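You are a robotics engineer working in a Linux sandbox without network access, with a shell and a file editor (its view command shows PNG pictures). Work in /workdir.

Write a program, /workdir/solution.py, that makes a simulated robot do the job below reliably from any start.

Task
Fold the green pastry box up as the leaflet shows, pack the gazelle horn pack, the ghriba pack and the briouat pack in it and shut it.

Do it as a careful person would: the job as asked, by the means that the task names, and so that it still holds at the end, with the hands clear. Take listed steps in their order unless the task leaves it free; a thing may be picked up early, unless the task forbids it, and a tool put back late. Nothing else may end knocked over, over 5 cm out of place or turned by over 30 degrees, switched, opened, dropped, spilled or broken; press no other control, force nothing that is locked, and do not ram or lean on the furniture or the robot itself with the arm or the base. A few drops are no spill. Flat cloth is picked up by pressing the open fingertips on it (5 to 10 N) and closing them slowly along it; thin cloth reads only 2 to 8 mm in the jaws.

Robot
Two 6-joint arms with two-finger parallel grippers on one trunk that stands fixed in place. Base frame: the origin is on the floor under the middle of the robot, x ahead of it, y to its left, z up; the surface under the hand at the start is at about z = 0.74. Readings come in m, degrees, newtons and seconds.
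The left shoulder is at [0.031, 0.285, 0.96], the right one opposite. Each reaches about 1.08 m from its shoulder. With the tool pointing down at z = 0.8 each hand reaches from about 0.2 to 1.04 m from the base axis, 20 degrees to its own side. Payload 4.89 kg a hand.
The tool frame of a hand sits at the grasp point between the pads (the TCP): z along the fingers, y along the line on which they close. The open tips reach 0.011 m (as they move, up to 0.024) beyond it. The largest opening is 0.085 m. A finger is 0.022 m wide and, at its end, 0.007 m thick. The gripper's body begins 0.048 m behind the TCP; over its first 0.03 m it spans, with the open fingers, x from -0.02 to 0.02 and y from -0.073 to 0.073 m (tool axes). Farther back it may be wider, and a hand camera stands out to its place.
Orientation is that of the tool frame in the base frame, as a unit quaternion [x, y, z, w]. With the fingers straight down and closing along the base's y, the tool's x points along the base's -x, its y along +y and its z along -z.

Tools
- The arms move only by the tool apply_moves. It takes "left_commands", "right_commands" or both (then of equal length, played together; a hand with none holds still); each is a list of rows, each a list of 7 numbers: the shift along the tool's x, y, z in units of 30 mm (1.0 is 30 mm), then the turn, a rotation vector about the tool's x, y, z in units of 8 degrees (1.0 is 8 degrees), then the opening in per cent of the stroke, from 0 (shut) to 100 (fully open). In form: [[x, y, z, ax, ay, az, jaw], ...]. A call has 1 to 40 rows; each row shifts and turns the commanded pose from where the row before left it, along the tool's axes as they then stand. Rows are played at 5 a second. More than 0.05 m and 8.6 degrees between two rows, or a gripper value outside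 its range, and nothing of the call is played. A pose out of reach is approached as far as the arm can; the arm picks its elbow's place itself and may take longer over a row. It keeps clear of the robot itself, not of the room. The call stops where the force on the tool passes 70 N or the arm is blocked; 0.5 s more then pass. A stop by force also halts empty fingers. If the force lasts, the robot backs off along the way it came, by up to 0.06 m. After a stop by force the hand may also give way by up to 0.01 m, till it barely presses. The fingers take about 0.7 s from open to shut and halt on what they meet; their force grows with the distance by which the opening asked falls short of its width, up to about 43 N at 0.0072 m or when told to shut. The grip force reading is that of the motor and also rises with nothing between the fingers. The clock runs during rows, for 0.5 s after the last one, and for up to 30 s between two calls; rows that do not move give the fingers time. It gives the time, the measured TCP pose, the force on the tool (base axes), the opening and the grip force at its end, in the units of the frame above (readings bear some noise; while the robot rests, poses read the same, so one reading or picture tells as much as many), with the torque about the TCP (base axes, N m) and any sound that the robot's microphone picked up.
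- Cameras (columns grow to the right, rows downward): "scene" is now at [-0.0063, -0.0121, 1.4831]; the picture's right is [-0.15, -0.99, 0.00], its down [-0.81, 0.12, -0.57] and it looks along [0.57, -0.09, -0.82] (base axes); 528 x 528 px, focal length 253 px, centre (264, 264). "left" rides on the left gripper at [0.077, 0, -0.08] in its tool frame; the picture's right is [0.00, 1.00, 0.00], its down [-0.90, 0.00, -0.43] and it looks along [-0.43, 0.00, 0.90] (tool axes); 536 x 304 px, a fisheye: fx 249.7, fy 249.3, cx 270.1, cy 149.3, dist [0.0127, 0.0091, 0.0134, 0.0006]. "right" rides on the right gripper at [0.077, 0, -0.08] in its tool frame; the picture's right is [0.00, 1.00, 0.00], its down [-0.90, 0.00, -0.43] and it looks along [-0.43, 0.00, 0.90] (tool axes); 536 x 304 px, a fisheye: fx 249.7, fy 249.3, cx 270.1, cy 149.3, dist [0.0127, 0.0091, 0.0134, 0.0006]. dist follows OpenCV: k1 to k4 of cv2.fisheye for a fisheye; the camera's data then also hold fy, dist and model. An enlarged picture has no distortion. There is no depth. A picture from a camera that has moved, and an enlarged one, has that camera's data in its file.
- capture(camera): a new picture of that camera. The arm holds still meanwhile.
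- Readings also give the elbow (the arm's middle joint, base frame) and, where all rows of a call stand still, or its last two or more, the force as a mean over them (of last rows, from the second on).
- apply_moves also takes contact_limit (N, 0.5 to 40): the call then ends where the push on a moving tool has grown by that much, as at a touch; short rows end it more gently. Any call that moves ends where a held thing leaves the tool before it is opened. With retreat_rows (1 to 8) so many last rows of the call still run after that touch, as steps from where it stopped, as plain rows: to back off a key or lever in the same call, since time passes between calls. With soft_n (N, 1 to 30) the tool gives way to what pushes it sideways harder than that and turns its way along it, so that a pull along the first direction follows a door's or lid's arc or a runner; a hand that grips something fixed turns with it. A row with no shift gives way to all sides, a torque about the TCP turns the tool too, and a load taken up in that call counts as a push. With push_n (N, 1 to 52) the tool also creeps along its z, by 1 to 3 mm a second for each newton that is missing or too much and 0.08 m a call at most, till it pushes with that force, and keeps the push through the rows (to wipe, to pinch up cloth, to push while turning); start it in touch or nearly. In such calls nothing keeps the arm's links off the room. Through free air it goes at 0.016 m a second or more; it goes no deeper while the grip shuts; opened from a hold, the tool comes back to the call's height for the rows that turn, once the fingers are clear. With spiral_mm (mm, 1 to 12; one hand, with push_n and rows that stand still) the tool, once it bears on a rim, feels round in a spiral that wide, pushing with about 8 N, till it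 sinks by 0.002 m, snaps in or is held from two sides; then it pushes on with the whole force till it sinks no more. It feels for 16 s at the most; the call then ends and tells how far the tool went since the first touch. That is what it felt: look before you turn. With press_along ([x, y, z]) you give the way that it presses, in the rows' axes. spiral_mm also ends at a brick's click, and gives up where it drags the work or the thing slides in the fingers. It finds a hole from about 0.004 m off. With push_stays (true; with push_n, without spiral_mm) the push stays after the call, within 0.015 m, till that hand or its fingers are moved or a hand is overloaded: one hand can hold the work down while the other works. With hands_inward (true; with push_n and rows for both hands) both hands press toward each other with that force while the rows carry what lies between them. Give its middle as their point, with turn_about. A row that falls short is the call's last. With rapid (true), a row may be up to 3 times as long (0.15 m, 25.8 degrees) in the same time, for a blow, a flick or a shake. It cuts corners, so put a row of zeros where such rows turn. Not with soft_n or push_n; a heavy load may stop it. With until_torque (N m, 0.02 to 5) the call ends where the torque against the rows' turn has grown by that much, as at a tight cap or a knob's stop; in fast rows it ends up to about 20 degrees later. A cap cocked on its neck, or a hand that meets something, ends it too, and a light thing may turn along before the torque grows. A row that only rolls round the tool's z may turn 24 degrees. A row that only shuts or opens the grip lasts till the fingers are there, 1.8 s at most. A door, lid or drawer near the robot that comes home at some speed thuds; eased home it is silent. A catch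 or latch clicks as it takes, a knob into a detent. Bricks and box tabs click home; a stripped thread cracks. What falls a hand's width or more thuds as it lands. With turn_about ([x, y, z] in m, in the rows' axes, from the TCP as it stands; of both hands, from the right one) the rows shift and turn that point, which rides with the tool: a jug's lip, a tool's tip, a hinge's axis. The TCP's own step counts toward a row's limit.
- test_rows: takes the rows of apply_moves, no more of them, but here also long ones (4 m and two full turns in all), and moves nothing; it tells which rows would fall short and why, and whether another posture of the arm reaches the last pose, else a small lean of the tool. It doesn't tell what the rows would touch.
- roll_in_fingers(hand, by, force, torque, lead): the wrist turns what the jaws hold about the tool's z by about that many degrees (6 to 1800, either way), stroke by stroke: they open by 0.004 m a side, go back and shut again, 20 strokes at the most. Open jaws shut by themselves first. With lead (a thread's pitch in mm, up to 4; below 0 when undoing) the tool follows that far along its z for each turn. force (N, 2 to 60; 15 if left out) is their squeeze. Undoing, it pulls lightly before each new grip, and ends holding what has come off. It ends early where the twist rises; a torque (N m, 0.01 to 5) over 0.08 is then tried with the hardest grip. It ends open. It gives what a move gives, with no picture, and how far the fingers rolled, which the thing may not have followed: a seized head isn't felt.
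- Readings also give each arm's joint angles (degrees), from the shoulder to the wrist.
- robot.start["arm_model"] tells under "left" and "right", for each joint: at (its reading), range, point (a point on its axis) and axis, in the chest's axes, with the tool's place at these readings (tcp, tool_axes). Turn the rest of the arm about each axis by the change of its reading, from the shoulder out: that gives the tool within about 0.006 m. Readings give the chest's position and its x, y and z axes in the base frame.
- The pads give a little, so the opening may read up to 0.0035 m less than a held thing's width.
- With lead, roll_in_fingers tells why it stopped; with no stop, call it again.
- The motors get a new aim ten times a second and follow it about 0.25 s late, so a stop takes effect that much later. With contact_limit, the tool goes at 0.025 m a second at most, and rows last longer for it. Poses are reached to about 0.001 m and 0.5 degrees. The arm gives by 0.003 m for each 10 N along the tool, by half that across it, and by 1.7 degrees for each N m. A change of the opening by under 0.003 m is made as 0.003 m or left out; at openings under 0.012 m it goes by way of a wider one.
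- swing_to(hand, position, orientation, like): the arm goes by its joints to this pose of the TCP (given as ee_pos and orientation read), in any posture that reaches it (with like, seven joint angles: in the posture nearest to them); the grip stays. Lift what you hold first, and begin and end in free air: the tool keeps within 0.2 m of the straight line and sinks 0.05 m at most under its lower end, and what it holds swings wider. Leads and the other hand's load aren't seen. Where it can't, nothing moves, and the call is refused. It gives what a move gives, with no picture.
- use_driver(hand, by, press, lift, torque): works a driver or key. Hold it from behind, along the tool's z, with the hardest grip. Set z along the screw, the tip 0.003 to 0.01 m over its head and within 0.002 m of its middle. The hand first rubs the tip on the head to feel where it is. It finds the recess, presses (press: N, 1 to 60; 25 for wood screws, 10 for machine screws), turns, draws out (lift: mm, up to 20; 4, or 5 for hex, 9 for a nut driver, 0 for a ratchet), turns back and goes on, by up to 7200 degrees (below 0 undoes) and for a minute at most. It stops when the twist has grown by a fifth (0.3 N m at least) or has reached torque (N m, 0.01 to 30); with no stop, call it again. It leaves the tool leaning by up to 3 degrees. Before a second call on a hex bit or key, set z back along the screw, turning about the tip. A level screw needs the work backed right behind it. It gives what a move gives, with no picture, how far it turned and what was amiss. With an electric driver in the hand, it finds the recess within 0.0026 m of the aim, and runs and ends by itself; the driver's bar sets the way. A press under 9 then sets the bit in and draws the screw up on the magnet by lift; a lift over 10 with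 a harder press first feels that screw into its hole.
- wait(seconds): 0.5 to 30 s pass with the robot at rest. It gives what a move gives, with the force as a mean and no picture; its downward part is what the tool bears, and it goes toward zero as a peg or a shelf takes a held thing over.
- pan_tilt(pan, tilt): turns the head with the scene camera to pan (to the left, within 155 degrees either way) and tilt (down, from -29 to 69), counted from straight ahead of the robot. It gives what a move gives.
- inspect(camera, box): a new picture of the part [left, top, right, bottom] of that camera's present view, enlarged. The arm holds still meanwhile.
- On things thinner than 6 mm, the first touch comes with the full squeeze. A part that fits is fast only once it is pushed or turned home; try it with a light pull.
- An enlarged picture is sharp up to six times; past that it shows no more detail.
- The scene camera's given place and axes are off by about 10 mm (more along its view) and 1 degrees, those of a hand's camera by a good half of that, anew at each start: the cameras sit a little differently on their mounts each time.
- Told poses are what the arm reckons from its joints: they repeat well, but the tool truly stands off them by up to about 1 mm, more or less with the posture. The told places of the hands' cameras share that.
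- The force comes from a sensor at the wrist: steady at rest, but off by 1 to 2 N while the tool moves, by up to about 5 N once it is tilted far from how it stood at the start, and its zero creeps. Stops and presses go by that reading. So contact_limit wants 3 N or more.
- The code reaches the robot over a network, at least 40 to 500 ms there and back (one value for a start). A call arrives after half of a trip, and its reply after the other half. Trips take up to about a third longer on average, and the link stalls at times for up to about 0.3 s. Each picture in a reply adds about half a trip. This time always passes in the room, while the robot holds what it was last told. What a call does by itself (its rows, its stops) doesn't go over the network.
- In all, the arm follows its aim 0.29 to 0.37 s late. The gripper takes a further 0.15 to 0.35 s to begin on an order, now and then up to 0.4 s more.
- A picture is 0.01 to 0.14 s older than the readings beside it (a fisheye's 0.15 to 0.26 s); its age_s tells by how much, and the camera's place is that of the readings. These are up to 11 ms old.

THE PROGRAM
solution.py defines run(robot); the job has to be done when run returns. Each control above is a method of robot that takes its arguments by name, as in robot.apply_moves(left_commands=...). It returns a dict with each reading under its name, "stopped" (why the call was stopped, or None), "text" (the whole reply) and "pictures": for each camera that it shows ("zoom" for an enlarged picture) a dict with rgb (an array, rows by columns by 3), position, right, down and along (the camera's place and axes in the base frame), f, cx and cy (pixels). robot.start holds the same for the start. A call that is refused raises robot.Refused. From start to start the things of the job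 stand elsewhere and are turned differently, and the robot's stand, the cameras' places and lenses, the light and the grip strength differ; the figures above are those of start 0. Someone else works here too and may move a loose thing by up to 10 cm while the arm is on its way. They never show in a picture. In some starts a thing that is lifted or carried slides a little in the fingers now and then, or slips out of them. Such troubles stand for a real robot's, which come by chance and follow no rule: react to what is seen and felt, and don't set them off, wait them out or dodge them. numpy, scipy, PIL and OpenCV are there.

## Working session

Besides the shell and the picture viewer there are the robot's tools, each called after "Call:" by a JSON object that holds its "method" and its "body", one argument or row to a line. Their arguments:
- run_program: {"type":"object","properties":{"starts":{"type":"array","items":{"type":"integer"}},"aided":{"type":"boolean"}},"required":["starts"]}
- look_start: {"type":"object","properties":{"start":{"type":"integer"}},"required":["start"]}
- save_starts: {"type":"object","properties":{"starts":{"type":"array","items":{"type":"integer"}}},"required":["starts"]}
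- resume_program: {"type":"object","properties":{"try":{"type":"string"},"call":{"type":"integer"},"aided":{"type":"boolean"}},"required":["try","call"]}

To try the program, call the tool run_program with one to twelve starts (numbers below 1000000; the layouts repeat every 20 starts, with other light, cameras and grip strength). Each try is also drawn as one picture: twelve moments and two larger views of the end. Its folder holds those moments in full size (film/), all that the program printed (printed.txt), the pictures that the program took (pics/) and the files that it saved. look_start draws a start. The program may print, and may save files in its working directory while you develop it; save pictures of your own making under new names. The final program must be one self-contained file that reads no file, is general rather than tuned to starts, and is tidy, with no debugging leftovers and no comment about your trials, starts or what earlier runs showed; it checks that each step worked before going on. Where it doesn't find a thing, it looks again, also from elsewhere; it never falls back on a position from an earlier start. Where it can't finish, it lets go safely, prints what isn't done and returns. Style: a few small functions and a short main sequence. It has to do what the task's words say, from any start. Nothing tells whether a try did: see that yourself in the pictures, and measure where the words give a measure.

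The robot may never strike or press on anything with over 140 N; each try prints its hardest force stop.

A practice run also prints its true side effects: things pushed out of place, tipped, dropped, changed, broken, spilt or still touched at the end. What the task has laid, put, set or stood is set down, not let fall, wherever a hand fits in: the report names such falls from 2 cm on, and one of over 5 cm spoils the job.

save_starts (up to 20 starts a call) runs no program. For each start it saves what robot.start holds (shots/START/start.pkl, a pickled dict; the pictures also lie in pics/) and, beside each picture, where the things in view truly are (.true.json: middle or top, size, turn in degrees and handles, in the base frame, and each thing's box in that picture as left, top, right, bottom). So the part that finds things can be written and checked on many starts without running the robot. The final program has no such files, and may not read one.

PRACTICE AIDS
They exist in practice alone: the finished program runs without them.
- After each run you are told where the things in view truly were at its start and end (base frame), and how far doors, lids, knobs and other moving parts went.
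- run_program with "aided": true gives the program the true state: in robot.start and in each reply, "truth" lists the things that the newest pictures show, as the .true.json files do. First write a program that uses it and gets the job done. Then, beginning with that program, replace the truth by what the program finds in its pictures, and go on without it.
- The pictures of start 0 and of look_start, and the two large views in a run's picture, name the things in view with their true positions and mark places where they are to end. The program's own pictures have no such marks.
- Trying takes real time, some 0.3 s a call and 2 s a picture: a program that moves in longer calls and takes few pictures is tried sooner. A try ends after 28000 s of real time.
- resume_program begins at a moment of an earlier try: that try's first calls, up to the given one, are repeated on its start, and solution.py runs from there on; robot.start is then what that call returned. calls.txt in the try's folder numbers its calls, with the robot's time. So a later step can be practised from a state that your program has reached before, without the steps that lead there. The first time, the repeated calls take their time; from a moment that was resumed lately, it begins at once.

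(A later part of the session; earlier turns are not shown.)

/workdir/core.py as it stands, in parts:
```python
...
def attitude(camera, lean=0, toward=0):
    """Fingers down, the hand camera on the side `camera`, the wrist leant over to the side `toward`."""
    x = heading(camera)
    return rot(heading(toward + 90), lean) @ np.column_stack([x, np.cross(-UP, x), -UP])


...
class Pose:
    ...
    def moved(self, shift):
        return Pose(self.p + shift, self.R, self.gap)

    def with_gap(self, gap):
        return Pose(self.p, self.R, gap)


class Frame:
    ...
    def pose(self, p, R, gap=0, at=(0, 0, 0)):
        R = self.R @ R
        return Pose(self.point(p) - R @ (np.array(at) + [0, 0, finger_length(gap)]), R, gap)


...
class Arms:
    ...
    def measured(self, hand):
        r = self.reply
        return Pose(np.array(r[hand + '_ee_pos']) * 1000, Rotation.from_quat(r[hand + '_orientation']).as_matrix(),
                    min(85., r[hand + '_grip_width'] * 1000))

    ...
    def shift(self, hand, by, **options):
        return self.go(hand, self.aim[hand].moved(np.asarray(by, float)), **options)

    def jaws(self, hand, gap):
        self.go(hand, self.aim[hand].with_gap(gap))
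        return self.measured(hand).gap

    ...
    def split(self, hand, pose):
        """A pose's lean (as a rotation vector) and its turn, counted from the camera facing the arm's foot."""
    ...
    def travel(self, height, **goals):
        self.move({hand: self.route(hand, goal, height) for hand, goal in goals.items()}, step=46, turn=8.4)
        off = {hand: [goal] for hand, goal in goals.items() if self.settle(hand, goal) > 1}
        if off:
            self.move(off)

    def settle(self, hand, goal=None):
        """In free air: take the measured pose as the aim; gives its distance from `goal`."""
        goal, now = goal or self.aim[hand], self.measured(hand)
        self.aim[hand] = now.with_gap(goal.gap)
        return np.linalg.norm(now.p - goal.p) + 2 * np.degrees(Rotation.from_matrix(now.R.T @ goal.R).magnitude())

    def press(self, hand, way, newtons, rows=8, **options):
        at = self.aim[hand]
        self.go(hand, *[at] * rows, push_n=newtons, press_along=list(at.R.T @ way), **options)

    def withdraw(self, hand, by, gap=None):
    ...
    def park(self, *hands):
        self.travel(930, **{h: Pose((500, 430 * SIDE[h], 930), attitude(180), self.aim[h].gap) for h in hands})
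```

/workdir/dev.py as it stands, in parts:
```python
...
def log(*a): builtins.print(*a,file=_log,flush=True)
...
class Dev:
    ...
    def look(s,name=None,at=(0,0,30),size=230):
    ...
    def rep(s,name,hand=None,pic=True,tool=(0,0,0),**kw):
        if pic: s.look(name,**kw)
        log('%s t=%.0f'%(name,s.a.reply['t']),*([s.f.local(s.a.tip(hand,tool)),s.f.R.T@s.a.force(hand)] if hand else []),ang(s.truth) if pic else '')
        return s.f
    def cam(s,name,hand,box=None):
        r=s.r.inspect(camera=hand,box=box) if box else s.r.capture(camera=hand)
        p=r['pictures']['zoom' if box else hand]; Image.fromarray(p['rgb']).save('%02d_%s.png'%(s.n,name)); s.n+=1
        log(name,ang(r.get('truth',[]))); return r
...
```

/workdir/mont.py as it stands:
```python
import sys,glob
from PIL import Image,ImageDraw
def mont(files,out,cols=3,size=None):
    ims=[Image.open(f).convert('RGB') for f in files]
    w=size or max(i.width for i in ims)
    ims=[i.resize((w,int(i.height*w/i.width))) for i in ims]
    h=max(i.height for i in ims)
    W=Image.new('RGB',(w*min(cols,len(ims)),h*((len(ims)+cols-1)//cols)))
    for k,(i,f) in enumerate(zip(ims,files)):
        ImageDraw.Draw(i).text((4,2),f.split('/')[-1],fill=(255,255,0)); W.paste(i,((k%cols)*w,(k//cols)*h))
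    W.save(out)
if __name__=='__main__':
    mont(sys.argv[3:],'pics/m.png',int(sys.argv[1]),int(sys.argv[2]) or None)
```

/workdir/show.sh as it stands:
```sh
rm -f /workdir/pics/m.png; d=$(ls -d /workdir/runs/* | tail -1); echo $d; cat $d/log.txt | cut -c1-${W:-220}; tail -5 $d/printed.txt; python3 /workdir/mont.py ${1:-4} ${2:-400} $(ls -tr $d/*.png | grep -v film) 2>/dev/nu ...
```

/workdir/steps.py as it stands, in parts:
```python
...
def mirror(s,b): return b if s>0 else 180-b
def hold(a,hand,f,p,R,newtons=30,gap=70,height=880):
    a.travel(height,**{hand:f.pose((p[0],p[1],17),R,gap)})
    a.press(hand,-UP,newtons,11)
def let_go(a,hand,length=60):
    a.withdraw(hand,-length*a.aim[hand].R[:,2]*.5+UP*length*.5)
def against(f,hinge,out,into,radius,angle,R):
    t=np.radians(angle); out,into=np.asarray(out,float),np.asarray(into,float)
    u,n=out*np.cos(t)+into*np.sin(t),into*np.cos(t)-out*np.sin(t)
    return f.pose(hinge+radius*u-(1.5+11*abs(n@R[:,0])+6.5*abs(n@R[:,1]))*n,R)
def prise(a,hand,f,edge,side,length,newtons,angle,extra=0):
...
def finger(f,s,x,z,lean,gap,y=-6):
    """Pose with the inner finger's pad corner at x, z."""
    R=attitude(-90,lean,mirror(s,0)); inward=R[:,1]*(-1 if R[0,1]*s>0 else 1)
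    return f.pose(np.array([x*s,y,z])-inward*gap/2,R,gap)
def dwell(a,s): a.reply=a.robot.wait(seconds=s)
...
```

```bash
cd /workdir; ./show.sh 6 240
```

```text
/workdir/runs/033_start18
FW t=74 [ 32.7 -23.7  27.3] [ 0.3 -1.8  8.1] !box(598,-73,741,-87,t0) FW=146 LFE=-28 RFE=-28
rest t=89 !box(598,-73,741,-87,t0) FW=87 LFE=-13 RFE=-13
creased t=127 !box(621,-50,743,0,t1) BW=14 FW=87 LFE=-13 RFE=-13
b1 t=151 [-40.2 142.   97.9] [-2.1 -0.5 -1.1] !box(621,-50,742,0,t0) BW=63 FW=87 LFE=-13
peak t=183 [-39.2  24.3  25.3] [-1.8  1.1  8.9] !box(622,-50,741,0,t0) BW=149 FW=87 LBE=-31 LFE=-13 RBE=-31
back t=196 !box(621,-50,742,0,t0) FW=87 LBE=-15 LFE=-13 RFE=-13
turned t=211 !box(571,0,741,-90,t0) BW=85 FW=87 LBE=-15 LFE=-13 RFE=-13
ears t=284 !box(572,0,742,-90,t0) LBE=-15 LFE=-13 RFE=88
ears t=355 !box(572,0,742,-90,t0) LFE=87 RBE=86 RFE=88
h t=365 [-30.   -5.4   8.6] [-0.4 -4.3 25.9] 
preload 7.199165954442437 [209.3   0.7  -0. ]
held 1.3983790526899507
rel t=378 [232.8   0.5  78.5] [-0.1 -0.4 -0.1] !box(572,0,741,-90,t0) BW=82 FW=84 LBE=88 LFE=87 RFE=88
B150 t=390 [84.6 -5.5 77.1] [0.6 0.3 2.7] !box(572,0,741,-90,t0) BW=82 FW=84 LBE=88 LFE=87 RBE=93 RFE=95 RIW=13 ROW=91 RWT=44
38.800000000000004 0.3 []
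B180 t=393 [81.8 -5.6 60.8] [-0.2  0.9  2.6] !box(572,0,741,-90,t0) BW=83 FW=84 LBE=88 LFE=87 RBE=91 RFE=90 RIW=12 ROW=90 RWT=73
44.1 0.0 []
B210 t=396 [82.9 -5.5 41.6] [-0.5 -0.8  3. ] !box(572,0,741,-90,t0) BW=84 FW=84 LBE=88 LFE=87 RBE=89 RFE=89 RIW=23 ROW=89 RWT=91
41.6 0.6 []
B230 t=398 [87.1 -6.  31.5] [-2.   0.4  3.9] !box(573,0,741,-90,t0) BW=85 FW=85 LBE=88 LFE=87 RBE=89 RFE=89 RIW=41 ROW=88 RWT=94
35.7 1.0 []
B245 t=401 [90.7 -5.8 24.3] [-2.3 -1.6  1.9] !box(573,0,741,-90,t0) BW=86 FW=86 LBE=88 LFE=87 RBE=89 RFE=89 RIW=59 ROW=89 RWT=96
25.9 1.2 []
B258 t=404 [90.8 -6.  23.2] [-12.4  -2.1   6. ] !box(573,0,741,-90,t0) BW=86 FW=86 LBE=88 LFE=87 RBE=89 RFE=89 RIW=64 ROW=89 RWT=97
19.900000000000002 6.9 []
pinch t=410 [95.   7.5 23.3] [ 28.4 -41.1  17.8] !box(578,-5,741,-111,t0) BW=85 FW=82 LBE=87 LFE=87 RBE=90 RFE=90 RIW=120 ROW=90 RWT=59
52.2 les: [20.1, 31.2, 0.0, 107.9, 138.1, 89.7, 101.2]
right_elbow: [0.264, -0.338, 1.3238]
right joints allow a turn about the tool's z of: [60.0, -280.0]
chest position: [-0.0006, -0.0002, 0.9602]
chest axes: [[1.0, 0.0, 0.0007], [0.0, 1.0, 0.0001], [-0.0007, -0.0001, 1.0]]
head pan, tilt: [-5.0, 54.9]
[('left_ee_pos', [0.5675, 0.042, 0.7696]), ('left_ft_force', [-1.3, -0.8, 2.8]), ('left_grip_force', 0.0), ('right_ee_pos', [0.5406, -0.154, 0.9397]), ('right_ft_force', [-0.1, 0.7, 0.4]), ('right_grip_force', 0.1)] File
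File "solution.py", line 14, in run
File "/workdir/steps.py", line 128, in roll_side
core.Trouble: stopped in row 5 (right hand): the held thing left the tool; the commanded pose is now the measured one
```

View /workdir/pics/m.png

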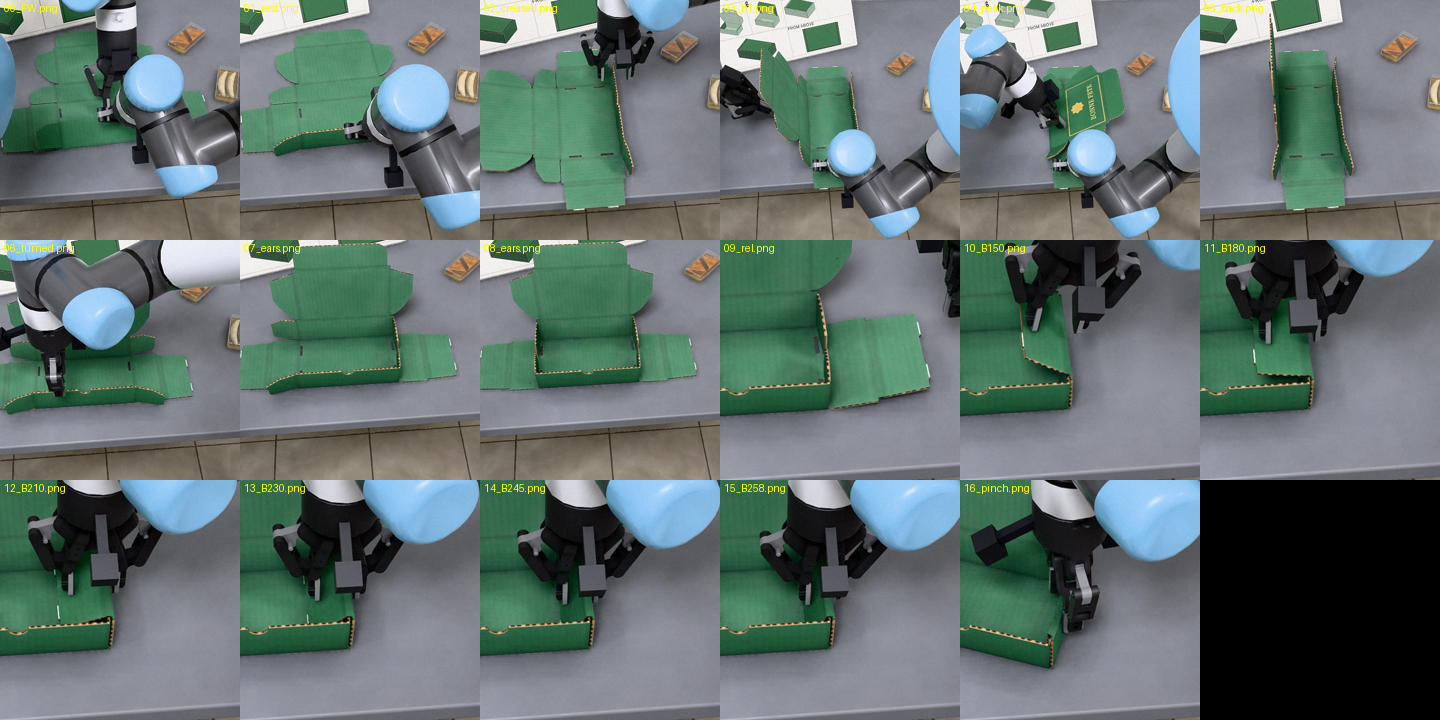

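```bash
cd /workdir; tail -42 runs/033_start18/calls.txt | awk '{printf "%s:%s:%s ", $1,$2,substr($4,1,3)} END {print ""}'; cat > solution.py <<'EOF'
import sys; sys.path.insert(0,'/workdir')
from steps import *
def snd(a): return [l for l in a.reply['text'].split('\n') if 'sound' in l or 'click' in l]
@guarded
def run(robot):
    a=Arms(robot); d=Dev(a); f=d.look(); W='right'; H='left'; s=1
    K=dict(at=(90*s,0,40),size=110)
    d.rep('s',W,**K)
    for gap in (20,16,12,0):
        a.go(W,f.pose((95*s,-6,20),attitude(-90),gap)); log(snd(a)); a.go(W,*[a.aim[W]]*3); d.rep('pinch',W,**K); log(a.measured(W).gap,a.reply[W+'_grip_force'],snd(a))
    a.jaws(W,35); a.withdraw(W,70*UP); a.park(W); d.rep('free',W,**K)
EOF
```

```text
106:319.9:app 107:322.3:app 108:323.4:app 109:328.5:app 110:344.2:wai 111:346.7:app 112:348.0:app 113:349.3:app 114:353.6:app 115:354.8:app 116:355.0:ins 117:359.7:app 118:361.7:app 119:364.9:app 120:368.8:app 121:369.9:app 122:371.0:app 123:374.4:app 124:376.0:app 125:377.6:app 126:377.8:ins 127:382.4:app 128:383.5:app 129:388.6:app 130:390.4:app 131:390.6:ins 132:392.8:app 133:393.0:ins 134:395.8:app 135:396.0:ins 136:398.2:app 137:398.4:ins 138:401.2:app 139:401.4:ins 140:404.2:app 141:404.4:ins 142:408.0:app 143:409.5:app 144:409.7:ins 145:411.0:app 146:412.7:app 147:415.0:app 
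```

Call:
{"method": "resume_program", "body": {
  "try": "033_start18",
  "call": 139,
  "aided": true
}}

```text
start 18: the program ran to its end; ended at 425 s after 20 calls; force stops 0; side effects: feast box is still touched; picture: runs/034_start18/film.png
truly, at the start (base frame, m): green pastry box middle [0.596, -0.073, 0.741], turned -87.0 degrees; gazelle horn pack middle [0.672, -0.34, 0.749], turned -107.0 degrees; green pastry box inside top [0.599, -0.073, 0.743], turned -87.0 degrees; ghriba pack middle [0.608, 0.231, 0.749], turned -75.0 degrees; briouat pack middle [0.824, -0.28, 0.749], turned 44.0 degrees; green pastry box left inner wall middle [0.585, 0.111, 0.741], turned to 0.0 degrees (shut 90.0, open 0.0); green pastry box left wall top middle [0.587, 0.081, 0.741], turned to 0.0 degrees (shut 90.0, open 0.0); green pastry box left outer wall middle [0.588, 0.052, 0.741], turned to -0.0 degrees (shut 90.0, open 0.0); green pastry box left front ear middle [0.505, 0.043, 0.741], turned to -0.0 degrees (shut 90.0, open 0.0); green pastry box left back ear middle [0.673, 0.052, 0.741], turned to 0.0 degrees (shut 90.0, open 0.0); green pastry box right inner wall middle [0.606, -0.257, 0.741], turned to 0.0 degrees (shut 90.0, open 0.0); green pastry box right wall top middle [0.604, -0.228, 0.741], turned to 0.0 degrees (shut 90.0, open 0.0); green pastry box right back ear middle [0.686, -0.189, 0.741], turned to 0.0 degrees (shut 90.0, open 0.0); green pastry box right outer wall middle [0.603, -0.198, 0.741], turned to -0.0 degrees (shut 90.0, open 0.0); green pastry box right lid wing middle [0.772, -0.17, 0.741], turned to 0.0 degrees (shut 90.0, open 0.0); green pastry box left lid wing middle [0.76, 0.043, 0.741], turned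 to 0.0 degrees (shut 90.0, open 0.0)
truly, at the end (base frame, m): green pastry box middle [0.573, -0.001, 0.741], turned -90.0 degrees; gazelle horn pack middle [0.672, -0.34, 0.749], turned -107.0 degrees; green pastry box inside top [0.577, -0.001, 0.743], turned -90.0 degrees; ghriba pack middle [0.6, 0.459, 0.749], turned -90.0 degrees; briouat pack middle [0.824, -0.28, 0.749], turned 44.0 degrees; green pastry box left front ear middle [0.538, 0.095, 0.769], turned to 87.0 degrees (shut 90.0, open 0.0); green pastry box left back ear middle [0.608, 0.095, 0.769], turned to 87.5 degrees (shut 90.0, open 0.0); green pastry box front wall middle [0.512, -0.001, 0.768], turned to 85.6 degrees (shut 90.0, open 0.0); green pastry box back wall middle [0.634, -0.001, 0.768], turned to 85.6 degrees (shut 90.0, open 0.0); green pastry box left outer wall middle [0.573, 0.124, 0.742], turned to 0.3 degrees (shut 90.0, open 0.0); green pastry box left wall top middle [0.574, 0.154, 0.742], turned to -0.6 degrees (shut 90.0, open 0.0); green pastry box lid middle [0.64, -0.001, 0.852], turned to -0.1 degrees (shut 90.0, open 0.0); green pastry box left lid wing middle [0.641, 0.105, 0.853], turned to 0.6 degrees (shut 90.0, open 0.0); green pastry box right front ear middle [0.537, -0.097, 0.769], turned to 87.6 degrees (shut 90.0, open 0.0); green pastry box left inner wall middle [0.574, 0.183, 0.742], turned to 0.6 degrees (shut 90.0, open 0.0); green pastry box right back ear middle [0.607, -0.098, 0.769], turned to 85.8 degrees (shut 90.0, open 0.0)
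truly, parts that move: green pastry box left inner wall turns from 90 (shut) to 0 (open) degrees: 0 at the start, 0 to 1.3 on the way, 0.6 at the end; green pastry box left wall top turns from 90 (shut) to 0 (open) degrees: 0 at the start, -1.1 to 0 on the way, -0.6 at the end; green pastry box left outer wall turns from 90 (shut) to 0 (open) degrees: -0 at the start, -0.1 to 0.4 on the way, 0.3 at the end; green pastry box left front ear turns from 90 (shut) to 0 (open) degrees: -0 at the start, -27.6 to 145.8 on the way, 87 at the end; green pastry box left back ear turns from 90 (shut) to 0 (open) degrees: 0 at the start, -31.2 to 146.8 on the way, 87.5 at the end; green pastry box right inner wall turns from 90 (shut) to 0 (open) degrees: 0 at the start, -0.4 to 78.6 on the way, 45.7 at the end; green pastry box right wall top turns from 90 (shut) to 0 (open) degrees: 0 at the start, -0.7 to 96.5 on the way, 56.4 at the end; green pastry box right back ear turns from 90 (shut) to 0 (open) degrees: 0 at the start, -31.2 to 144 on the way, 85.8 at the end
```

```bash
cd /workdir; ./show.sh 6 240
```

```text
/workdir/runs/034_start18
s t=401 [90.7 -5.9 24.3] [-2.7 -1.5  2.1] !box(573,0,741,-90,t0) BW=86 FW=86 LBE=88 LFE=87 RBE=89 RFE=89 RIW=59 ROW=89 RWT=96
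[]
pinch t=406 [91.8 -6.2 22.9] [-12.4  -0.1   5.2] !box(573,0,741,-90,t0) BW=86 FW=86 LBE=88 LFE=87 RBE=89 RFE=89 RIW=64 ROW=89 RWT=96
22.0 6.4 []
[]
pinch t=409 [90.5 -6.2 23. ] [-11.6  -2.9   7. ] !box(573,-1,741,-90,t0) BW=86 FW=86 LBE=88 LFE=87 RBE=89 RFE=89 RIW=66 ROW=89 RWT=95
19.900000000000002 17.0 []
[]
pinch t=412 [91.4 -6.1 23.4] [-8.9 -1.7  9. ] !box(573,-1,741,-90,t0) BW=86 FW=86 LBE=88 LFE=87 RBE=89 RFE=89 RIW=77 ROW=89 RWT=87
18.5 27.0 []
[]
pinch t=416 [91.6 -6.1 23.4] [-8.  -2.5  9.5] !box(573,-1,741,-90,t0) BW=86 FW=86 LBE=88 LFE=87 RBE=89 RFE=89 RIW=79 ROW=89 RWT=86
17.8 26.1 []
free t=424 [429.8 -70.2 167.3] [-0.5 -0.3  0.6] !box(573,-1,741,-90,t0) BW=86 FW=86 LBE=88 LFE=87 RBE=86 RFE=88
```

View /workdir/pics/m.png

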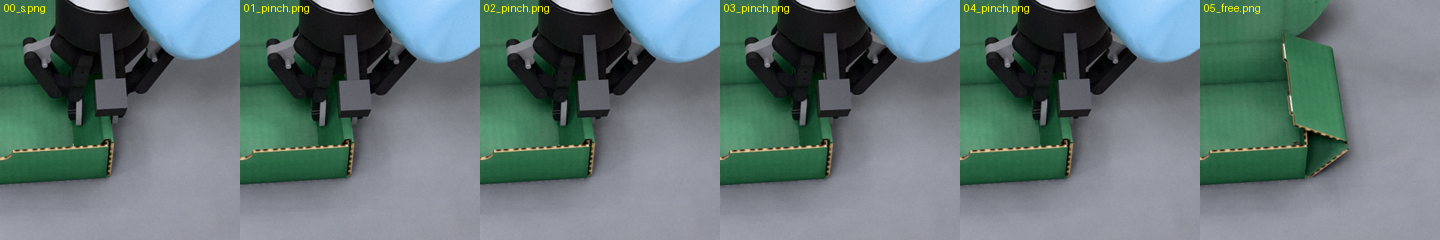

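```bash
cd /workdir; cat > solution.py <<'EOF'
import sys; sys.path.insert(0,'/workdir')
from steps import *
def snd(a): return [l for l in a.reply['text'].split('\n') if 'sound' in l or 'click' in l]
@guarded
def run(robot):
    a=Arms(robot); d=Dev(a); f=d.look(); W='right'; H='left'; s=1
    K=dict(at=(90*s,0,40),size=110)
    a.go(W,finger(f,s,71,9,0,34),step=5); d.rep('low',W,**K); d.cam('c',W)
    for x,z,lean,gap in ((90,9,0,18),(93,9,0,12),(95,9,0,0),(95,13,0,0),(95,13,8,0),(95,13,-8,0)):
        a.go(W,f.pose((x*s,-6,z),attitude(-90,lean,0),gap),step=3); log(snd(a)); a.go(W,*[a.aim[W]]*3); d.rep('pinch',W,**K); log(a.measured(W).gap,a.reply[W+'_grip_force'],snd(a))
    d.cam('c',W)
    a.jaws(W,35); a.withdraw(W,70*UP); a.park(W); d.rep('free',W,**K)
EOF
```

```text
(no output)
```

Call:
{"method": "resume_program", "body": {
  "try": "033_start18",
  "call": 139,
  "aided": true
}}

```text
start 18: the program ran to its end; ended at 411 s after 9 calls; force stops 0; side effects: feast box is still touched; feast box right side is still touched; picture: runs/035_start18/film.png
truly, at the start (base frame, m): green pastry box middle [0.596, -0.073, 0.741], turned -87.0 degrees; gazelle horn pack middle [0.672, -0.34, 0.749], turned -107.0 degrees; green pastry box inside top [0.599, -0.073, 0.743], turned -87.0 degrees; ghriba pack middle [0.608, 0.231, 0.749], turned -75.0 degrees; briouat pack middle [0.824, -0.28, 0.749], turned 44.0 degrees; green pastry box left inner wall middle [0.585, 0.111, 0.741], turned to 0.0 degrees (shut 90.0, open 0.0); green pastry box left wall top middle [0.587, 0.081, 0.741], turned to 0.0 degrees (shut 90.0, open 0.0); green pastry box left outer wall middle [0.588, 0.052, 0.741], turned to -0.0 degrees (shut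 90.0, open 0.0); green pastry box left front ear middle [0.505, 0.043, 0.741], turned to -0.0 degrees (shut 90.0, open 0.0); green pastry box left back ear middle [0.673, 0.052, 0.741], turned to 0.0 degrees (shut 90.0, open 0.0); green pastry box right inner wall middle [0.606, -0.257, 0.741], turned to 0.0 degrees (shut 90.0, open 0.0); green pastry box right wall top middle [0.604, -0.228, 0.741], turned to 0.0 degrees (shut 90.0, open 0.0); green pastry box right back ear middle [0.686, -0.189, 0.741], turned to 0.0 degrees (shut 90.0, open 0.0); green pastry box right outer wall middle [0.603, -0.198, 0.741], turned to -0.0 degrees (shut 90.0, open 0.0); green pastry box right lid wing middle [0.772, -0.17, 0.741], turned to 0.0 degrees (shut 90.0, open 0.0); green pastry box left lid wing middle [0.76, 0.043, 0.741], turned to 0.0 degrees (shut 90.0, open 0.0)
truly, at the end (base frame, m): green pastry box middle [0.573, 0.0, 0.741], turned -90.0 degrees; gazelle horn pack middle [0.672, -0.34, 0.749], turned -107.0 degrees; green pastry box inside top [0.577, 0.0, 0.743], turned -90.0 degrees; ghriba pack middle [0.6, 0.459, 0.749], turned -90.0 degrees; green pastry box right inner wall middle [0.572, -0.092, 0.77], turned to 99.1 degrees (shut 90.0, open 0.0); green pastry box right outer wall middle [0.572, -0.099, 0.768], turned to 89.5 degrees (shut 90.0, open 0.0); green pastry box right wall top middle [0.572, -0.096, 0.795], turned to 80.0 degrees (shut 90.0, open 0.0); green pastry box right front ear middle [0.537, -0.095, 0.769], turned to 89.5 degrees (shut 90.0, open 0.0); green pastry box left front ear middle [0.538, 0.096, 0.769], turned to 87.0 degrees (shut 90.0, open 0.0); green pastry box left back ear middle [0.608, 0.096, 0.769], turned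 to 87.5 degrees (shut 90.0, open 0.0); green pastry box front wall middle [0.512, 0.0, 0.768], turned to 85.8 degrees (shut 90.0, open 0.0); green pastry box back wall middle [0.634, -0.001, 0.768], turned to 85.8 degrees (shut 90.0, open 0.0); green pastry box left outer wall middle [0.573, 0.125, 0.742], turned to 0.8 degrees (shut 90.0, open 0.0); green pastry box left wall top middle [0.573, 0.155, 0.742], turned to -0.6 degrees (shut 90.0, open 0.0); green pastry box lid middle [0.64, -0.001, 0.852], turned to -0.0 degrees (shut 90.0, open 0.0); green pastry box left lid wing middle [0.64, 0.106, 0.853], turned to 0.6 degrees (shut 90.0, open 0.0)
truly, parts that move: green pastry box left inner wall turns from 90 (shut) to 0 (open) degrees: 0 at the start, 0 to 0 on the way, 0 at the end; green pastry box left wall top turns from 90 (shut) to 0 (open) degrees: 0 at the start, -0.6 to 0 on the way, -0.6 at the end; green pastry box left outer wall turns from 90 (shut) to 0 (open) degrees: -0 at the start, -0 to 0.8 on the way, 0.8 at the end; green pastry box left front ear turns from 90 (shut) to 0 (open) degrees: -0 at the start, -0 to 87 on the way, 87 at the end; green pastry box left back ear turns from 90 (shut) to 0 (open) degrees: 0 at the start, 0 to 87.5 on the way, 87.5 at the end; green pastry box right inner wall turns from 90 (shut) to 0 (open) degrees: 0 at the start, 0 to 99.1 on the way, 99.1 at the end; green pastry box right wall top turns from 90 (shut) to 0 (open) degrees: 0 at the start, 0 to 97.2 on the way, 80 at the end; green pastry box right back ear turns from 90 (shut) to 0 (open) degrees: 0 at the start, 0 to 0 on the way, 0 at the end
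```

```bash
cd /workdir; ./show.sh 5 280
```

```text
/workdir/runs/035_start18
low t=404 [88.1 -6.5  8.8] [-1.  -0.9  2.5] !box(573,0,741,-90,t0) BW=86 FW=86 LBE=88 LFE=87 RFE=89 RIW=59 ROW=89 RWT=97
c !box(573,0,741,-90,t0) BW=86 FW=86 LBE=88 LFE=87 RFE=89 RIW=59 ROW=89 RWT=97
[]
pinch t=408 [90.5 -6.6  9.6] [1.1 0.8 2.8] !box(573,0,741,-90,t0) BW=86 FW=86 LBE=88 LFE=87 RFE=89 RIW=86 ROW=89 RWT=81
19.900000000000002 6.5 []
[('left_ee_pos', [0.5672, 0.0435, 0.7695]), ('left_ft_force', [-1.7, 0.7, 1.8]), ('left_grip_force', 0.2), ('right_ee_pos', [0.5662, -0.094, 0.7729]), ('right_ft_force', [-0.8, 0.0, -0.1]), ('right_grip_force', 0.8)] Fil
File "solution.py", line 10, in run
core.Trouble: stopped in row 2 (right hand): the held thing left the tool; the commanded pose is now the measured one
```

View /workdir/pics/m.png

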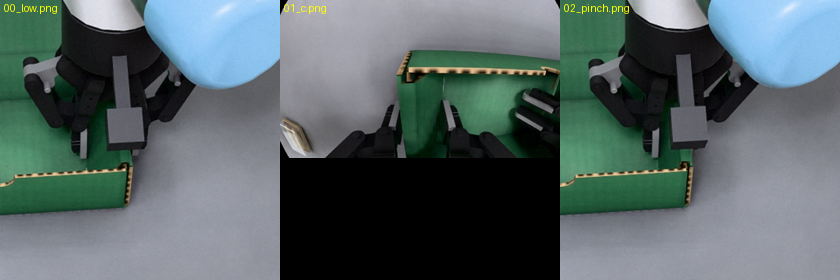

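```bash
cd /workdir
cat >> steps.py <<'EOF'
def snd(a): return [l for l in a.reply['text'].split('\n') if 'sound' in l or 'click' in l]
def cs(t): return np.cos(np.radians(t)),np.sin(np.radians(t))
def roll_side(a,d,f,s,H,W):
    K=dict(at=(90*s,0,40),size=130)
    hold(a,H,f,(-18*s,-6),attitude(mirror(s,180),30,mirror(s,180)),25,16)
    log('held',prise(a,W,f,(209.3*s,0),mirror(s,0),111,8,45,1)); f=d.rep('rel',W,**K)
    A=lambda t: finger(f,s,98.3+95*cs(t)[0]+1.5*cs(t)[1],1.5+95*cs(t)[1]-1.5*cs(t)[0],np.interp(t,[40,90],[45,35]),0)
    a.travel(850,**{W:A(4).moved(f.R@[45*s,0,0])})
    def B(t):
        r=np.interp(t,[180,240],[38,50])
        x,z=97+r*cs(t)[0]+3*cs(t)[1],55+r*cs(t)[1]-3*cs(t)[0]
        return finger(f,s,x,z,np.interp(t,[90,170],[35,0]),max(0,105-x) if t>110 else 0)
    a.go(W,*[A(t) for t in np.linspace(4,90,10)],*[B(t) for t in np.linspace(90,240,21)],finger(f,s,71,9,0,34),step=12); d.rep('B',W,**K)
    try: a.go(W,f.pose((93*s,-6,9),attitude(-90),20))
    except Trouble as e: log(e)
    log(snd(a))
    try: a.go(W,f.pose((95*s,-6,9),attitude(-90),0))
    except Trouble as e: log(e)
    log(snd(a)); a.jaws(W,0); d.rep('pinch',W,**K); log(a.measured(W).gap,snd(a))
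    a.jaws(W,30); a.withdraw(W,70*UP); let_go(a,H); a.park(H,W); return d.rep('free',W,**K)
def lid_point(x,s,wall=86,off=0):
    c,n=cs(wall); return np.array([x,59+s*c-off*n,1.5+s*n+off*c])
def fold_wing(a,d,f,s,H,W,peak=150):
    a.travel(1010,**{H:f.pose(lid_point(-25*s,225),attitude(mirror(s,180),15,mirror(s,180)),50)})
    a.go(H,f.pose(lid_point(-10*s,152),attitude(mirror(s,180),15,mirror(s,180)),50)); a.jaws(H,0); f=d.rep('grip',H,at=(0,30,100),size=200)
    h=lid_point(87*s,122); into=lid_point(0,0,off=1)-lid_point(0,0)
    P=lambda t: against(f,h,(s,0,0),into,30,t,attitude(mirror(s,-80),40,mirror(s,np.interp(t,[30,130],[10,-30]))))
    a.travel(900,**{W:P(-30).moved(f.R@[50*s,0,0])})
    a.go(W,*[P(t) for t in np.linspace(-30,peak,18)],step=15); dwell(a,15); d.rep('wing',W,at=(0,30,100),size=200)
    a.go(W,*[P(t) for t in np.linspace(peak,60,6)],P(60).moved(f.R@[45*s,0,15]))
    a.jaws(H,45); a.withdraw(H,-75*a.aim[H].R[:,2]); a.travel(1000,**{H:Pose((500,430*SIDE[H],1000),attitude(180),45)}); a.park(H,W); return d.rep('free',at=(0,30,100),size=200)
EOF
cat > solution.py <<'EOF'
import sys; sys.path.insert(0,'/workdir')
from steps import *
@guarded
def run(robot):
    a=Arms(robot); d=Dev(a); f=d.look()
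    for s,H,W in ((1,'left','right'),(-1,'right','left')): f=roll_side(a,d,f,s,H,W)
    for s,H,W in ((1,'left','right'),(-1,'right','left')): f=fold_wing(a,d,f,s,H,W)
EOF
```

```text
(no output)
```

Call:
{"method": "resume_program", "body": {
  "try": "033_start18",
  "call": 116,
  "aided": true
}}

```text
start 18: the program ran to its end; ended at 565 s after 87 calls; force stops 0; side effects: none; picture: runs/036_start18/film.png
truly, at the start (base frame, m): green pastry box middle [0.596, -0.073, 0.741], turned -87.0 degrees; gazelle horn pack middle [0.672, -0.34, 0.749], turned -107.0 degrees; green pastry box inside top [0.599, -0.073, 0.743], turned -87.0 degrees; ghriba pack middle [0.608, 0.231, 0.749], turned -75.0 degrees; briouat pack middle [0.824, -0.28, 0.749], turned 44.0 degrees; green pastry box left inner wall middle [0.585, 0.111, 0.741], turned to 0.0 degrees (shut 90.0, open 0.0); green pastry box left wall top middle [0.587, 0.081, 0.741], turned to 0.0 degrees (shut 90.0, open 0.0); green pastry box left outer wall middle [0.588, 0.052, 0.741], turned to -0.0 degrees (shut 90.0, open 0.0); green pastry box left front ear middle [0.505, 0.043, 0.741], turned to -0.0 degrees (shut 90.0, open 0.0); green pastry box left back ear middle [0.673, 0.052, 0.741], turned to 0.0 degrees (shut 90.0, open 0.0); green pastry box right inner wall middle [0.606, -0.257, 0.741], turned to 0.0 degrees (shut 90.0, open 0.0); green pastry box right wall top middle [0.604, -0.228, 0.741], turned to 0.0 degrees (shut 90.0, open 0.0); green pastry box right back ear middle [0.686, -0.189, 0.741], turned to 0.0 degrees (shut 90.0, open 0.0); green pastry box right outer wall middle [0.603, -0.198, 0.741], turned to -0.0 degrees (shut 90.0, open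 0.0); green pastry box right lid wing middle [0.772, -0.17, 0.741], turned to 0.0 degrees (shut 90.0, open 0.0); green pastry box left lid wing middle [0.76, 0.043, 0.741], turned to 0.0 degrees (shut 90.0, open 0.0)
truly, at the end (base frame, m): green pastry box middle [0.591, 0.001, 0.741], turned -90.0 degrees; gazelle horn pack middle [0.672, -0.34, 0.749], turned -107.0 degrees; green pastry box inside top [0.595, 0.001, 0.743], turned -90.0 degrees; ghriba pack middle [0.6, 0.459, 0.749], turned -90.0 degrees; briouat pack middle [0.824, -0.28, 0.749], turned 44.0 degrees; green pastry box right wall top middle [0.59, -0.135, 0.782], turned to 48.8 degrees (shut 90.0, open 0.0); green pastry box right inner wall middle [0.59, -0.111, 0.796], turned to 63.5 degrees (shut 90.0, open 0.0); green pastry box right outer wall middle [0.59, -0.117, 0.76], turned to 44.5 degrees (shut 90.0, open 0.0); green pastry box left wall top middle [0.591, 0.096, 0.795], turned to 78.1 degrees (shut 90.0, open 0.0); green pastry box left front ear middle [0.556, 0.096, 0.769], turned to 89.5 degrees (shut 90.0, open 0.0); green pastry box right front ear middle [0.555, -0.096, 0.769], turned to 86.8 degrees (shut 90.0, open 0.0); green pastry box left lid wing middle [0.632, 0.086, 0.854], turned to 95.2 degrees (shut 90.0, open 0.0); green pastry box right lid wing middle [0.631, -0.086, 0.854], turned to 92.2 degrees (shut 90.0, open 0.0); green pastry box left outer wall middle [0.591, 0.099, 0.768], turned to 89.6 degrees (shut 90.0, open 0.0); green pastry box left inner wall middle [0.591, 0.092, 0.77], turned to 100.9 degrees (shut 90.0, open 0.0); green pastry box right back ear middle [0.624, -0.096, 0.767], turned to 85.7 degrees (shut 90.0, open 0.0)
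truly, parts that move: green pastry box left inner wall turns from 90 (shut) to 0 (open) degrees: 0 at the start, -0.3 to 109.9 on the way, 100.9 at the end; green pastry box left wall top turns from 90 (shut) to 0 (open) degrees: 0 at the start, -1.1 to 96.5 on the way, 78.1 at the end; green pastry box left outer wall turns from 90 (shut) to 0 (open) degrees: -0 at the start, -0.1 to 90.3 on the way, 89.6 at the end; green pastry box left front ear turns from 90 (shut) to 0 (open) degrees: -0 at the start, -27.6 to 145.8 on the way, 89.5 at the end; green pastry box left back ear turns from 90 (shut) to 0 (open) degrees: 0 at the start, -31.2 to 146.8 on the way, 89.5 at the end; green pastry box right inner wall turns from 90 (shut) to 0 (open) degrees: 0 at the start, -0.4 to 110.5 on the way, 63.5 at the end; green pastry box right wall top turns from 90 (shut) to 0 (open) degrees: 0 at the start, -0.7 to 91 on the way, 48.8 at the end; green pastry box right back ear turns from 90 (shut) to 0 (open) degrees: 0 at the start, -31.2 to 144 on the way, 85.7 at the end
```

```bash
cd /workdir; ./show.sh 5 280
```

```text
/workdir/runs/036_start18
preload 9.601311744683914 [209.   -0.1  -0.1]
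held 1.6026873148270075
rel t=376 [232.9   0.8  79.1] [-0.6 -0.2 -0.1] !box(572,0,741,-90,t0) BW=82 FW=84 LBE=88 LFE=87 RBE=86 RFE=88
B t=393 [89.3 -6.3  8.1] [-2.1  0.2  1.8] !box(573,1,741,-90,t0) BW=85 FW=84 LBE=88 LFE=87 RBE=89 RFE=89 RIW=67 ROW=89 RWT=91
[]
[]
pinch t=399 [95.  -5.7  9.6] [-0.5  0.1  2.9] !box(573,-1,741,-90,t0) BW=85 FW=85 LBE=88 LFE=87 RBE=90 RFE=90 RIW=110 ROW=90 RWT=70
9.1 []
free t=411 [430.2 -71.7 166.6] [-0.5 -0.   0.7] !box(573,0,741,-90,t0) LFE=87 RBE=86 RFE=87 RIW=64 ROW=51 RWT=49
preload 7.994614021523748 [-209.4   -0.2   -0. ]
held 1.6960766401190632
rel t=432 [-233.1    1.    79. ] [ 0.5 -0.   0.3] !box(573,0,741,-90,t0) BW=84 FW=85 LFE=87 RBE=86 RFE=87 RIW=64 ROW=51 RWT=49
B t=450 [-88.3  -5.4   7.7] [ 1.6 -1.2  0.6] !box(573,-1,741,-90,t0) BW=86 FW=86 LBE=90 LFE=90 LIW=60 LOW=90 LWT=96 RBE=86 RFE=87 RIW=64 ROW=51
[]
[]
pinch t=454 [-95.6  -6.7   7.8] [-2.6  0.4  3.8] !box(573,0,741,-90,t0) BW=86 FW=86 LBE=90 LFE=90 LIW=110 LOW=90 LWT=70 RBE=86 RFE=87 RIW=64 ROW=51
9.1 []
free t=466 [-429.6  -74.3  166.1] [ 0.3 -0.6  0.2] !box(573,0,741,-90,t0) LFE=90 LIW=103 LOW=90 LWT=76 RBE=86 RFE=87 RIW=64 ROW=51 RWT=49
grip t=475 [ -9.1  64.  150.4] [ 0.2 -1.   0.8] !box(579,0,742,-91,t0) BW=86 L=3 LBE=90 LIW=102 LOW=90 LWT=76 RBE=86 RIW=64
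wing t=500 [ 68.6  40.3 125.2] [ 1.5 -1.7  1. ] !box(581,1,742,-90,t0) BW=87 L=3 LWT=78 RBE=86 RFE=87 RIW=64 RLW=154 ROW=51 RWT=50
free t=515 !box(581,0,741,-90,t0) LFE=90 LIW=101 LOW=90 LWT=78 RBE=86 RFE=87 RIW=64 RLW=93 ROW=45 RWT=49
grip t=524 [  8.6  61.8 150.4] [-1.2 -0.4  1.4] !box(589,0,741,-90,t0) BW=88 L=2 LBE=90 LIW=101 LWT=78 RBE=86 RIW=64 RLW=93 RWT=49
wing t=549 [-66.4  41.  125.5] [-2.3 -3.5 -1.2] !box(591,0,742,-91,t0) BW=88 L=2 LBE=90 LFE=90 LIW=101 LLW=159 LOW=90 LWT=78 RIW=64 RLW=92
free t=564 !box(591,1,741,-90,t0) LFE=90 LIW=101 LLW=95 LOW=90 LWT=78 RBE=86 RFE=87 RIW=64 RLW=92 ROW=44 RWT=49
```

View /workdir/pics/m.png

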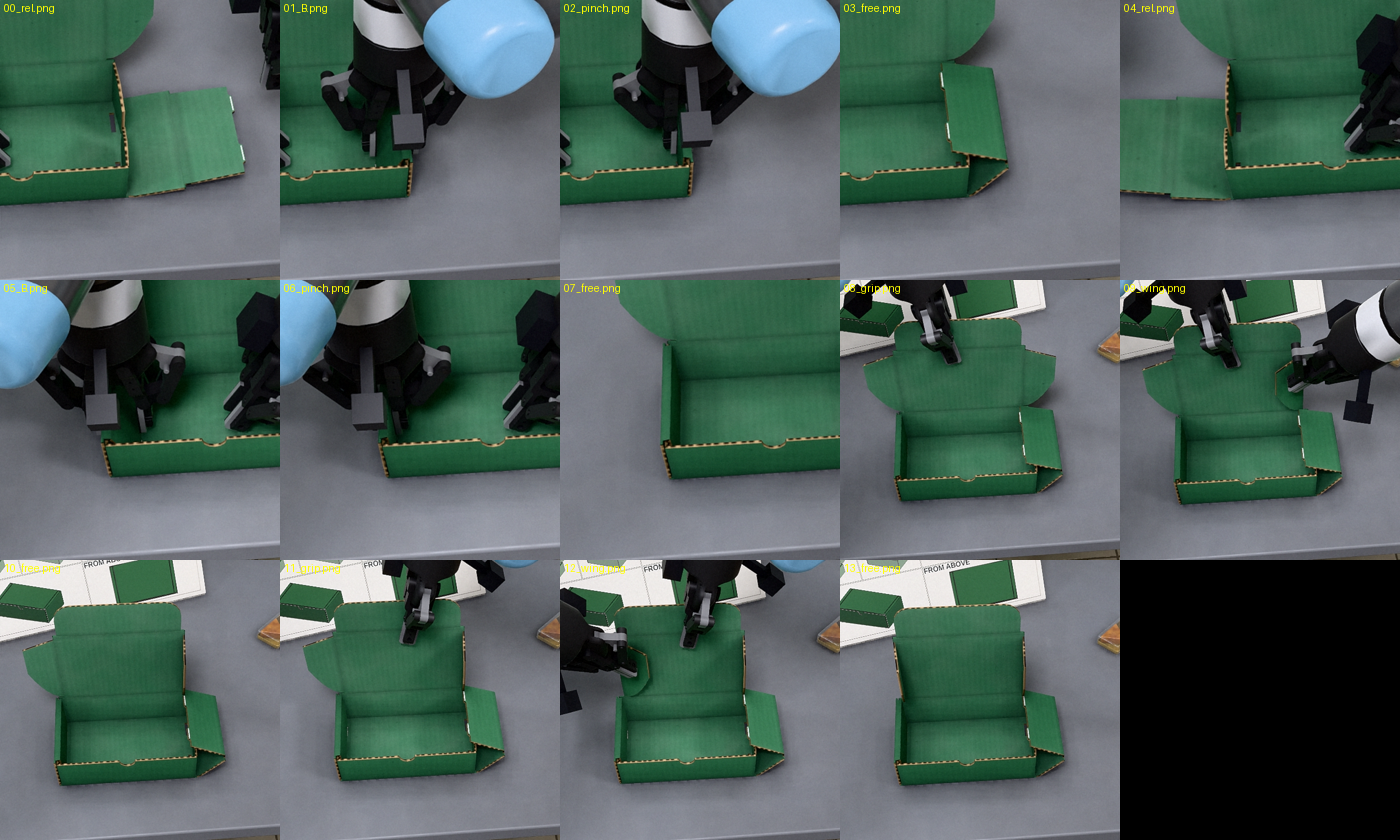

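```bash
cd /workdir; cat > calls.sh <<'EOF'
sed -n "${2:-1},${3:-999}p" runs/$1*/calls.txt | awk '{printf "%s:%.0f%s ", $1,$2,substr($4,1,1)} END {print ""}'
EOF
chmod +x calls.sh; ./calls.sh 036 117
```

```text
117:355c 118:356i 119:360a 120:363a 121:367a 122:368a 123:369a 124:372a 125:374a 126:376a 127:376i 128:380a 129:382a 130:391a 131:393a 132:394i 133:396a 134:398a 135:399a 136:399i 137:401a 138:403a 139:405a 140:410a 141:411a 142:411i 143:416a 144:419a 145:424a 146:425a 147:426a 148:429a 149:431a 150:432a 151:432i 152:437a 153:438a 154:448a 155:450a 156:450i 157:452a 158:453a 159:454a 160:455i 161:456a 162:458a 163:459a 164:460a 165:465a 166:466a 167:466i 168:470a 169:472a 170:473a 171:475a 172:475i 173:478a 174:479a 175:484a 176:500w 177:500i 178:503a 179:504a 180:506a 181:510a 182:511a 183:514a 184:515a 185:515i 186:519a 187:520a 188:522a 189:524a 190:524i 191:527a 192:528a 193:533a 194:549w 195:549i 196:552a 197:554a 198:555a 199:559a 200:560a 201:563a 202:564a 203:564i 
```

```bash
cd /workdir; cat > solution.py <<'EOF'
import sys; sys.path.insert(0,'/workdir')
from steps import *
@guarded
def run(robot):
    a=Arms(robot); d=Dev(a); f=d.look(); W='right'; H='left'; s=1
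    K=dict(at=(90*s,0,40),size=110); out=f.R@[s,0,0]
    a.settle(W)
    a.go(W,finger(f,s,76,10,0,28),step=5); d.rep('s',W,**K)
    for n,gap in ((5,24),(8,20),(11,16),(14,16),(17,16),(5,16)):
        a.aim[W]=a.aim[W].with_gap(gap)
        try: a.press(W,out,n,10)
        except Trouble as e: log(e)
        d.rep('p%d'%n,W,**K); log(a.measured(W).gap,snd(a))
    a.shift(W,-4*UP,step=2); d.rep('down',W,**K)
    a.jaws(W,30); a.withdraw(W,60*UP); d.rep('free',W,**K)
    a.go(W,f.pose((95*s,0,62),attitude(-90),0)); a.press(W,-UP,15,12); d.rep('top',W,**K); dwell(a,15); d.rep('top',W,**K); a.withdraw(W,60*UP);  d.rep('free',W,**K); dwell(a,20); d.rep('free',W,**K)
EOF
```

```text
(no output)
```

Call:
{"method": "resume_program", "body": {
  "try": "036_start18",
  "call": 132,
  "aided": true
}}

```text
start 18: the program ran to its end; ended at 466 s after 30 calls; force stops 0; side effects: feast box left front ear is still touched; feast box left back ear is still touched; picture: runs/037_start18/film.png
truly, at the start (base frame, m): green pastry box middle [0.596, -0.073, 0.741], turned -87.0 degrees; gazelle horn pack middle [0.672, -0.34, 0.749], turned -107.0 degrees; green pastry box inside top [0.599, -0.073, 0.743], turned -87.0 degrees; ghriba pack middle [0.608, 0.231, 0.749], turned -75.0 degrees; briouat pack middle [0.824, -0.28, 0.749], turned 44.0 degrees; green pastry box left inner wall middle [0.585, 0.111, 0.741], turned to 0.0 degrees (shut 90.0, open 0.0); green pastry box left wall top middle [0.587, 0.081, 0.741], turned to 0.0 degrees (shut 90.0, open 0.0); green pastry box left outer wall middle [0.588, 0.052, 0.741], turned to -0.0 degrees (shut 90.0, open 0.0); green pastry box left front ear middle [0.505, 0.043, 0.741], turned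 to -0.0 degrees (shut 90.0, open 0.0); green pastry box left back ear middle [0.673, 0.052, 0.741], turned to 0.0 degrees (shut 90.0, open 0.0); green pastry box right inner wall middle [0.606, -0.257, 0.741], turned to 0.0 degrees (shut 90.0, open 0.0); green pastry box right wall top middle [0.604, -0.228, 0.741], turned to 0.0 degrees (shut 90.0, open 0.0); green pastry box right back ear middle [0.686, -0.189, 0.741], turned to 0.0 degrees (shut 90.0, open 0.0); green pastry box right outer wall middle [0.603, -0.198, 0.741], turned to -0.0 degrees (shut 90.0, open 0.0); green pastry box right lid wing middle [0.772, -0.17, 0.741], turned to 0.0 degrees (shut 90.0, open 0.0); green pastry box left lid wing middle [0.76, 0.043, 0.741], turned to 0.0 degrees (shut 90.0, open 0.0)
truly, at the end (base frame, m): green pastry box middle [0.573, -0.056, 0.741], turned -89.0 degrees; gazelle horn pack middle [0.672, -0.34, 0.749], turned -107.0 degrees; green pastry box inside top [0.577, -0.056, 0.743], turned -89.0 degrees; ghriba pack middle [0.6, 0.459, 0.749], turned -90.0 degrees; green pastry box left outer wall middle [0.571, 0.069, 0.742], turned to 0.1 degrees (shut 90.0, open 0.0); green pastry box left back ear middle [0.612, 0.057, 0.767], turned to 48.4 degrees (shut 90.0, open 0.0); green pastry box left front ear middle [0.523, 0.061, 0.767], turned to 26.9 degrees (shut 90.0, open 0.0); green pastry box right wall top middle [0.575, -0.151, 0.795], turned to 83.0 degrees (shut 90.0, open 0.0); green pastry box left wall top middle [0.571, 0.099, 0.742], turned to -0.6 degrees (shut 90.0, open 0.0); green pastry box right inner wall middle [0.575, -0.147, 0.769], turned to 96.1 degrees (shut 90.0, open 0.0); green pastry box right outer wall middle [0.575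, -0.154, 0.768], turned to 89.5 degrees (shut 90.0, open 0.0); green pastry box lid middle [0.636, -0.055, 0.852], turned to -0.0 degrees (shut 90.0, open 0.0); green pastry box right front ear middle [0.541, -0.152, 0.768], turned to 89.5 degrees (shut 90.0, open 0.0); green pastry box right back ear middle [0.609, -0.151, 0.768], turned to 89.5 degrees (shut 90.0, open 0.0); green pastry box front wall middle [0.513, -0.057, 0.768], turned to 87.9 degrees (shut 90.0, open 0.0); green pastry box back wall middle [0.633, -0.055, 0.768], turned to 88.1 degrees (shut 90.0, open 0.0)
truly, parts that move: green pastry box left inner wall turns from 90 (shut) to 0 (open) degrees: 0 at the start, 0 to 0.6 on the way, 0.6 at the end; green pastry box left wall top turns from 90 (shut) to 0 (open) degrees: 0 at the start, -0.7 to 0 on the way, -0.6 at the end; green pastry box left outer wall turns from 90 (shut) to 0 (open) degrees: -0 at the start, -0 to 0.2 on the way, 0.1 at the end; green pastry box left front ear turns from 90 (shut) to 0 (open) degrees: -0 at the start, -0 to 87.1 on the way, 26.9 at the end; green pastry box left back ear turns from 90 (shut) to 0 (open) degrees: 0 at the start, 0 to 87.6 on the way, 48.4 at the end; green pastry box right inner wall turns from 90 (shut) to 0 (open) degrees: 0 at the start, -0.4 to 101.4 on the way, 96.1 at the end; green pastry box right wall top turns from 90 (shut) to 0 (open) degrees: 0 at the start, -0.7 to 91.4 on the way, 83 at the end; green pastry box right back ear turns from 90 (shut) to 0 (open) degrees: 0 at the start, 0 to 89.8 on the way, 89.5 at the end
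```

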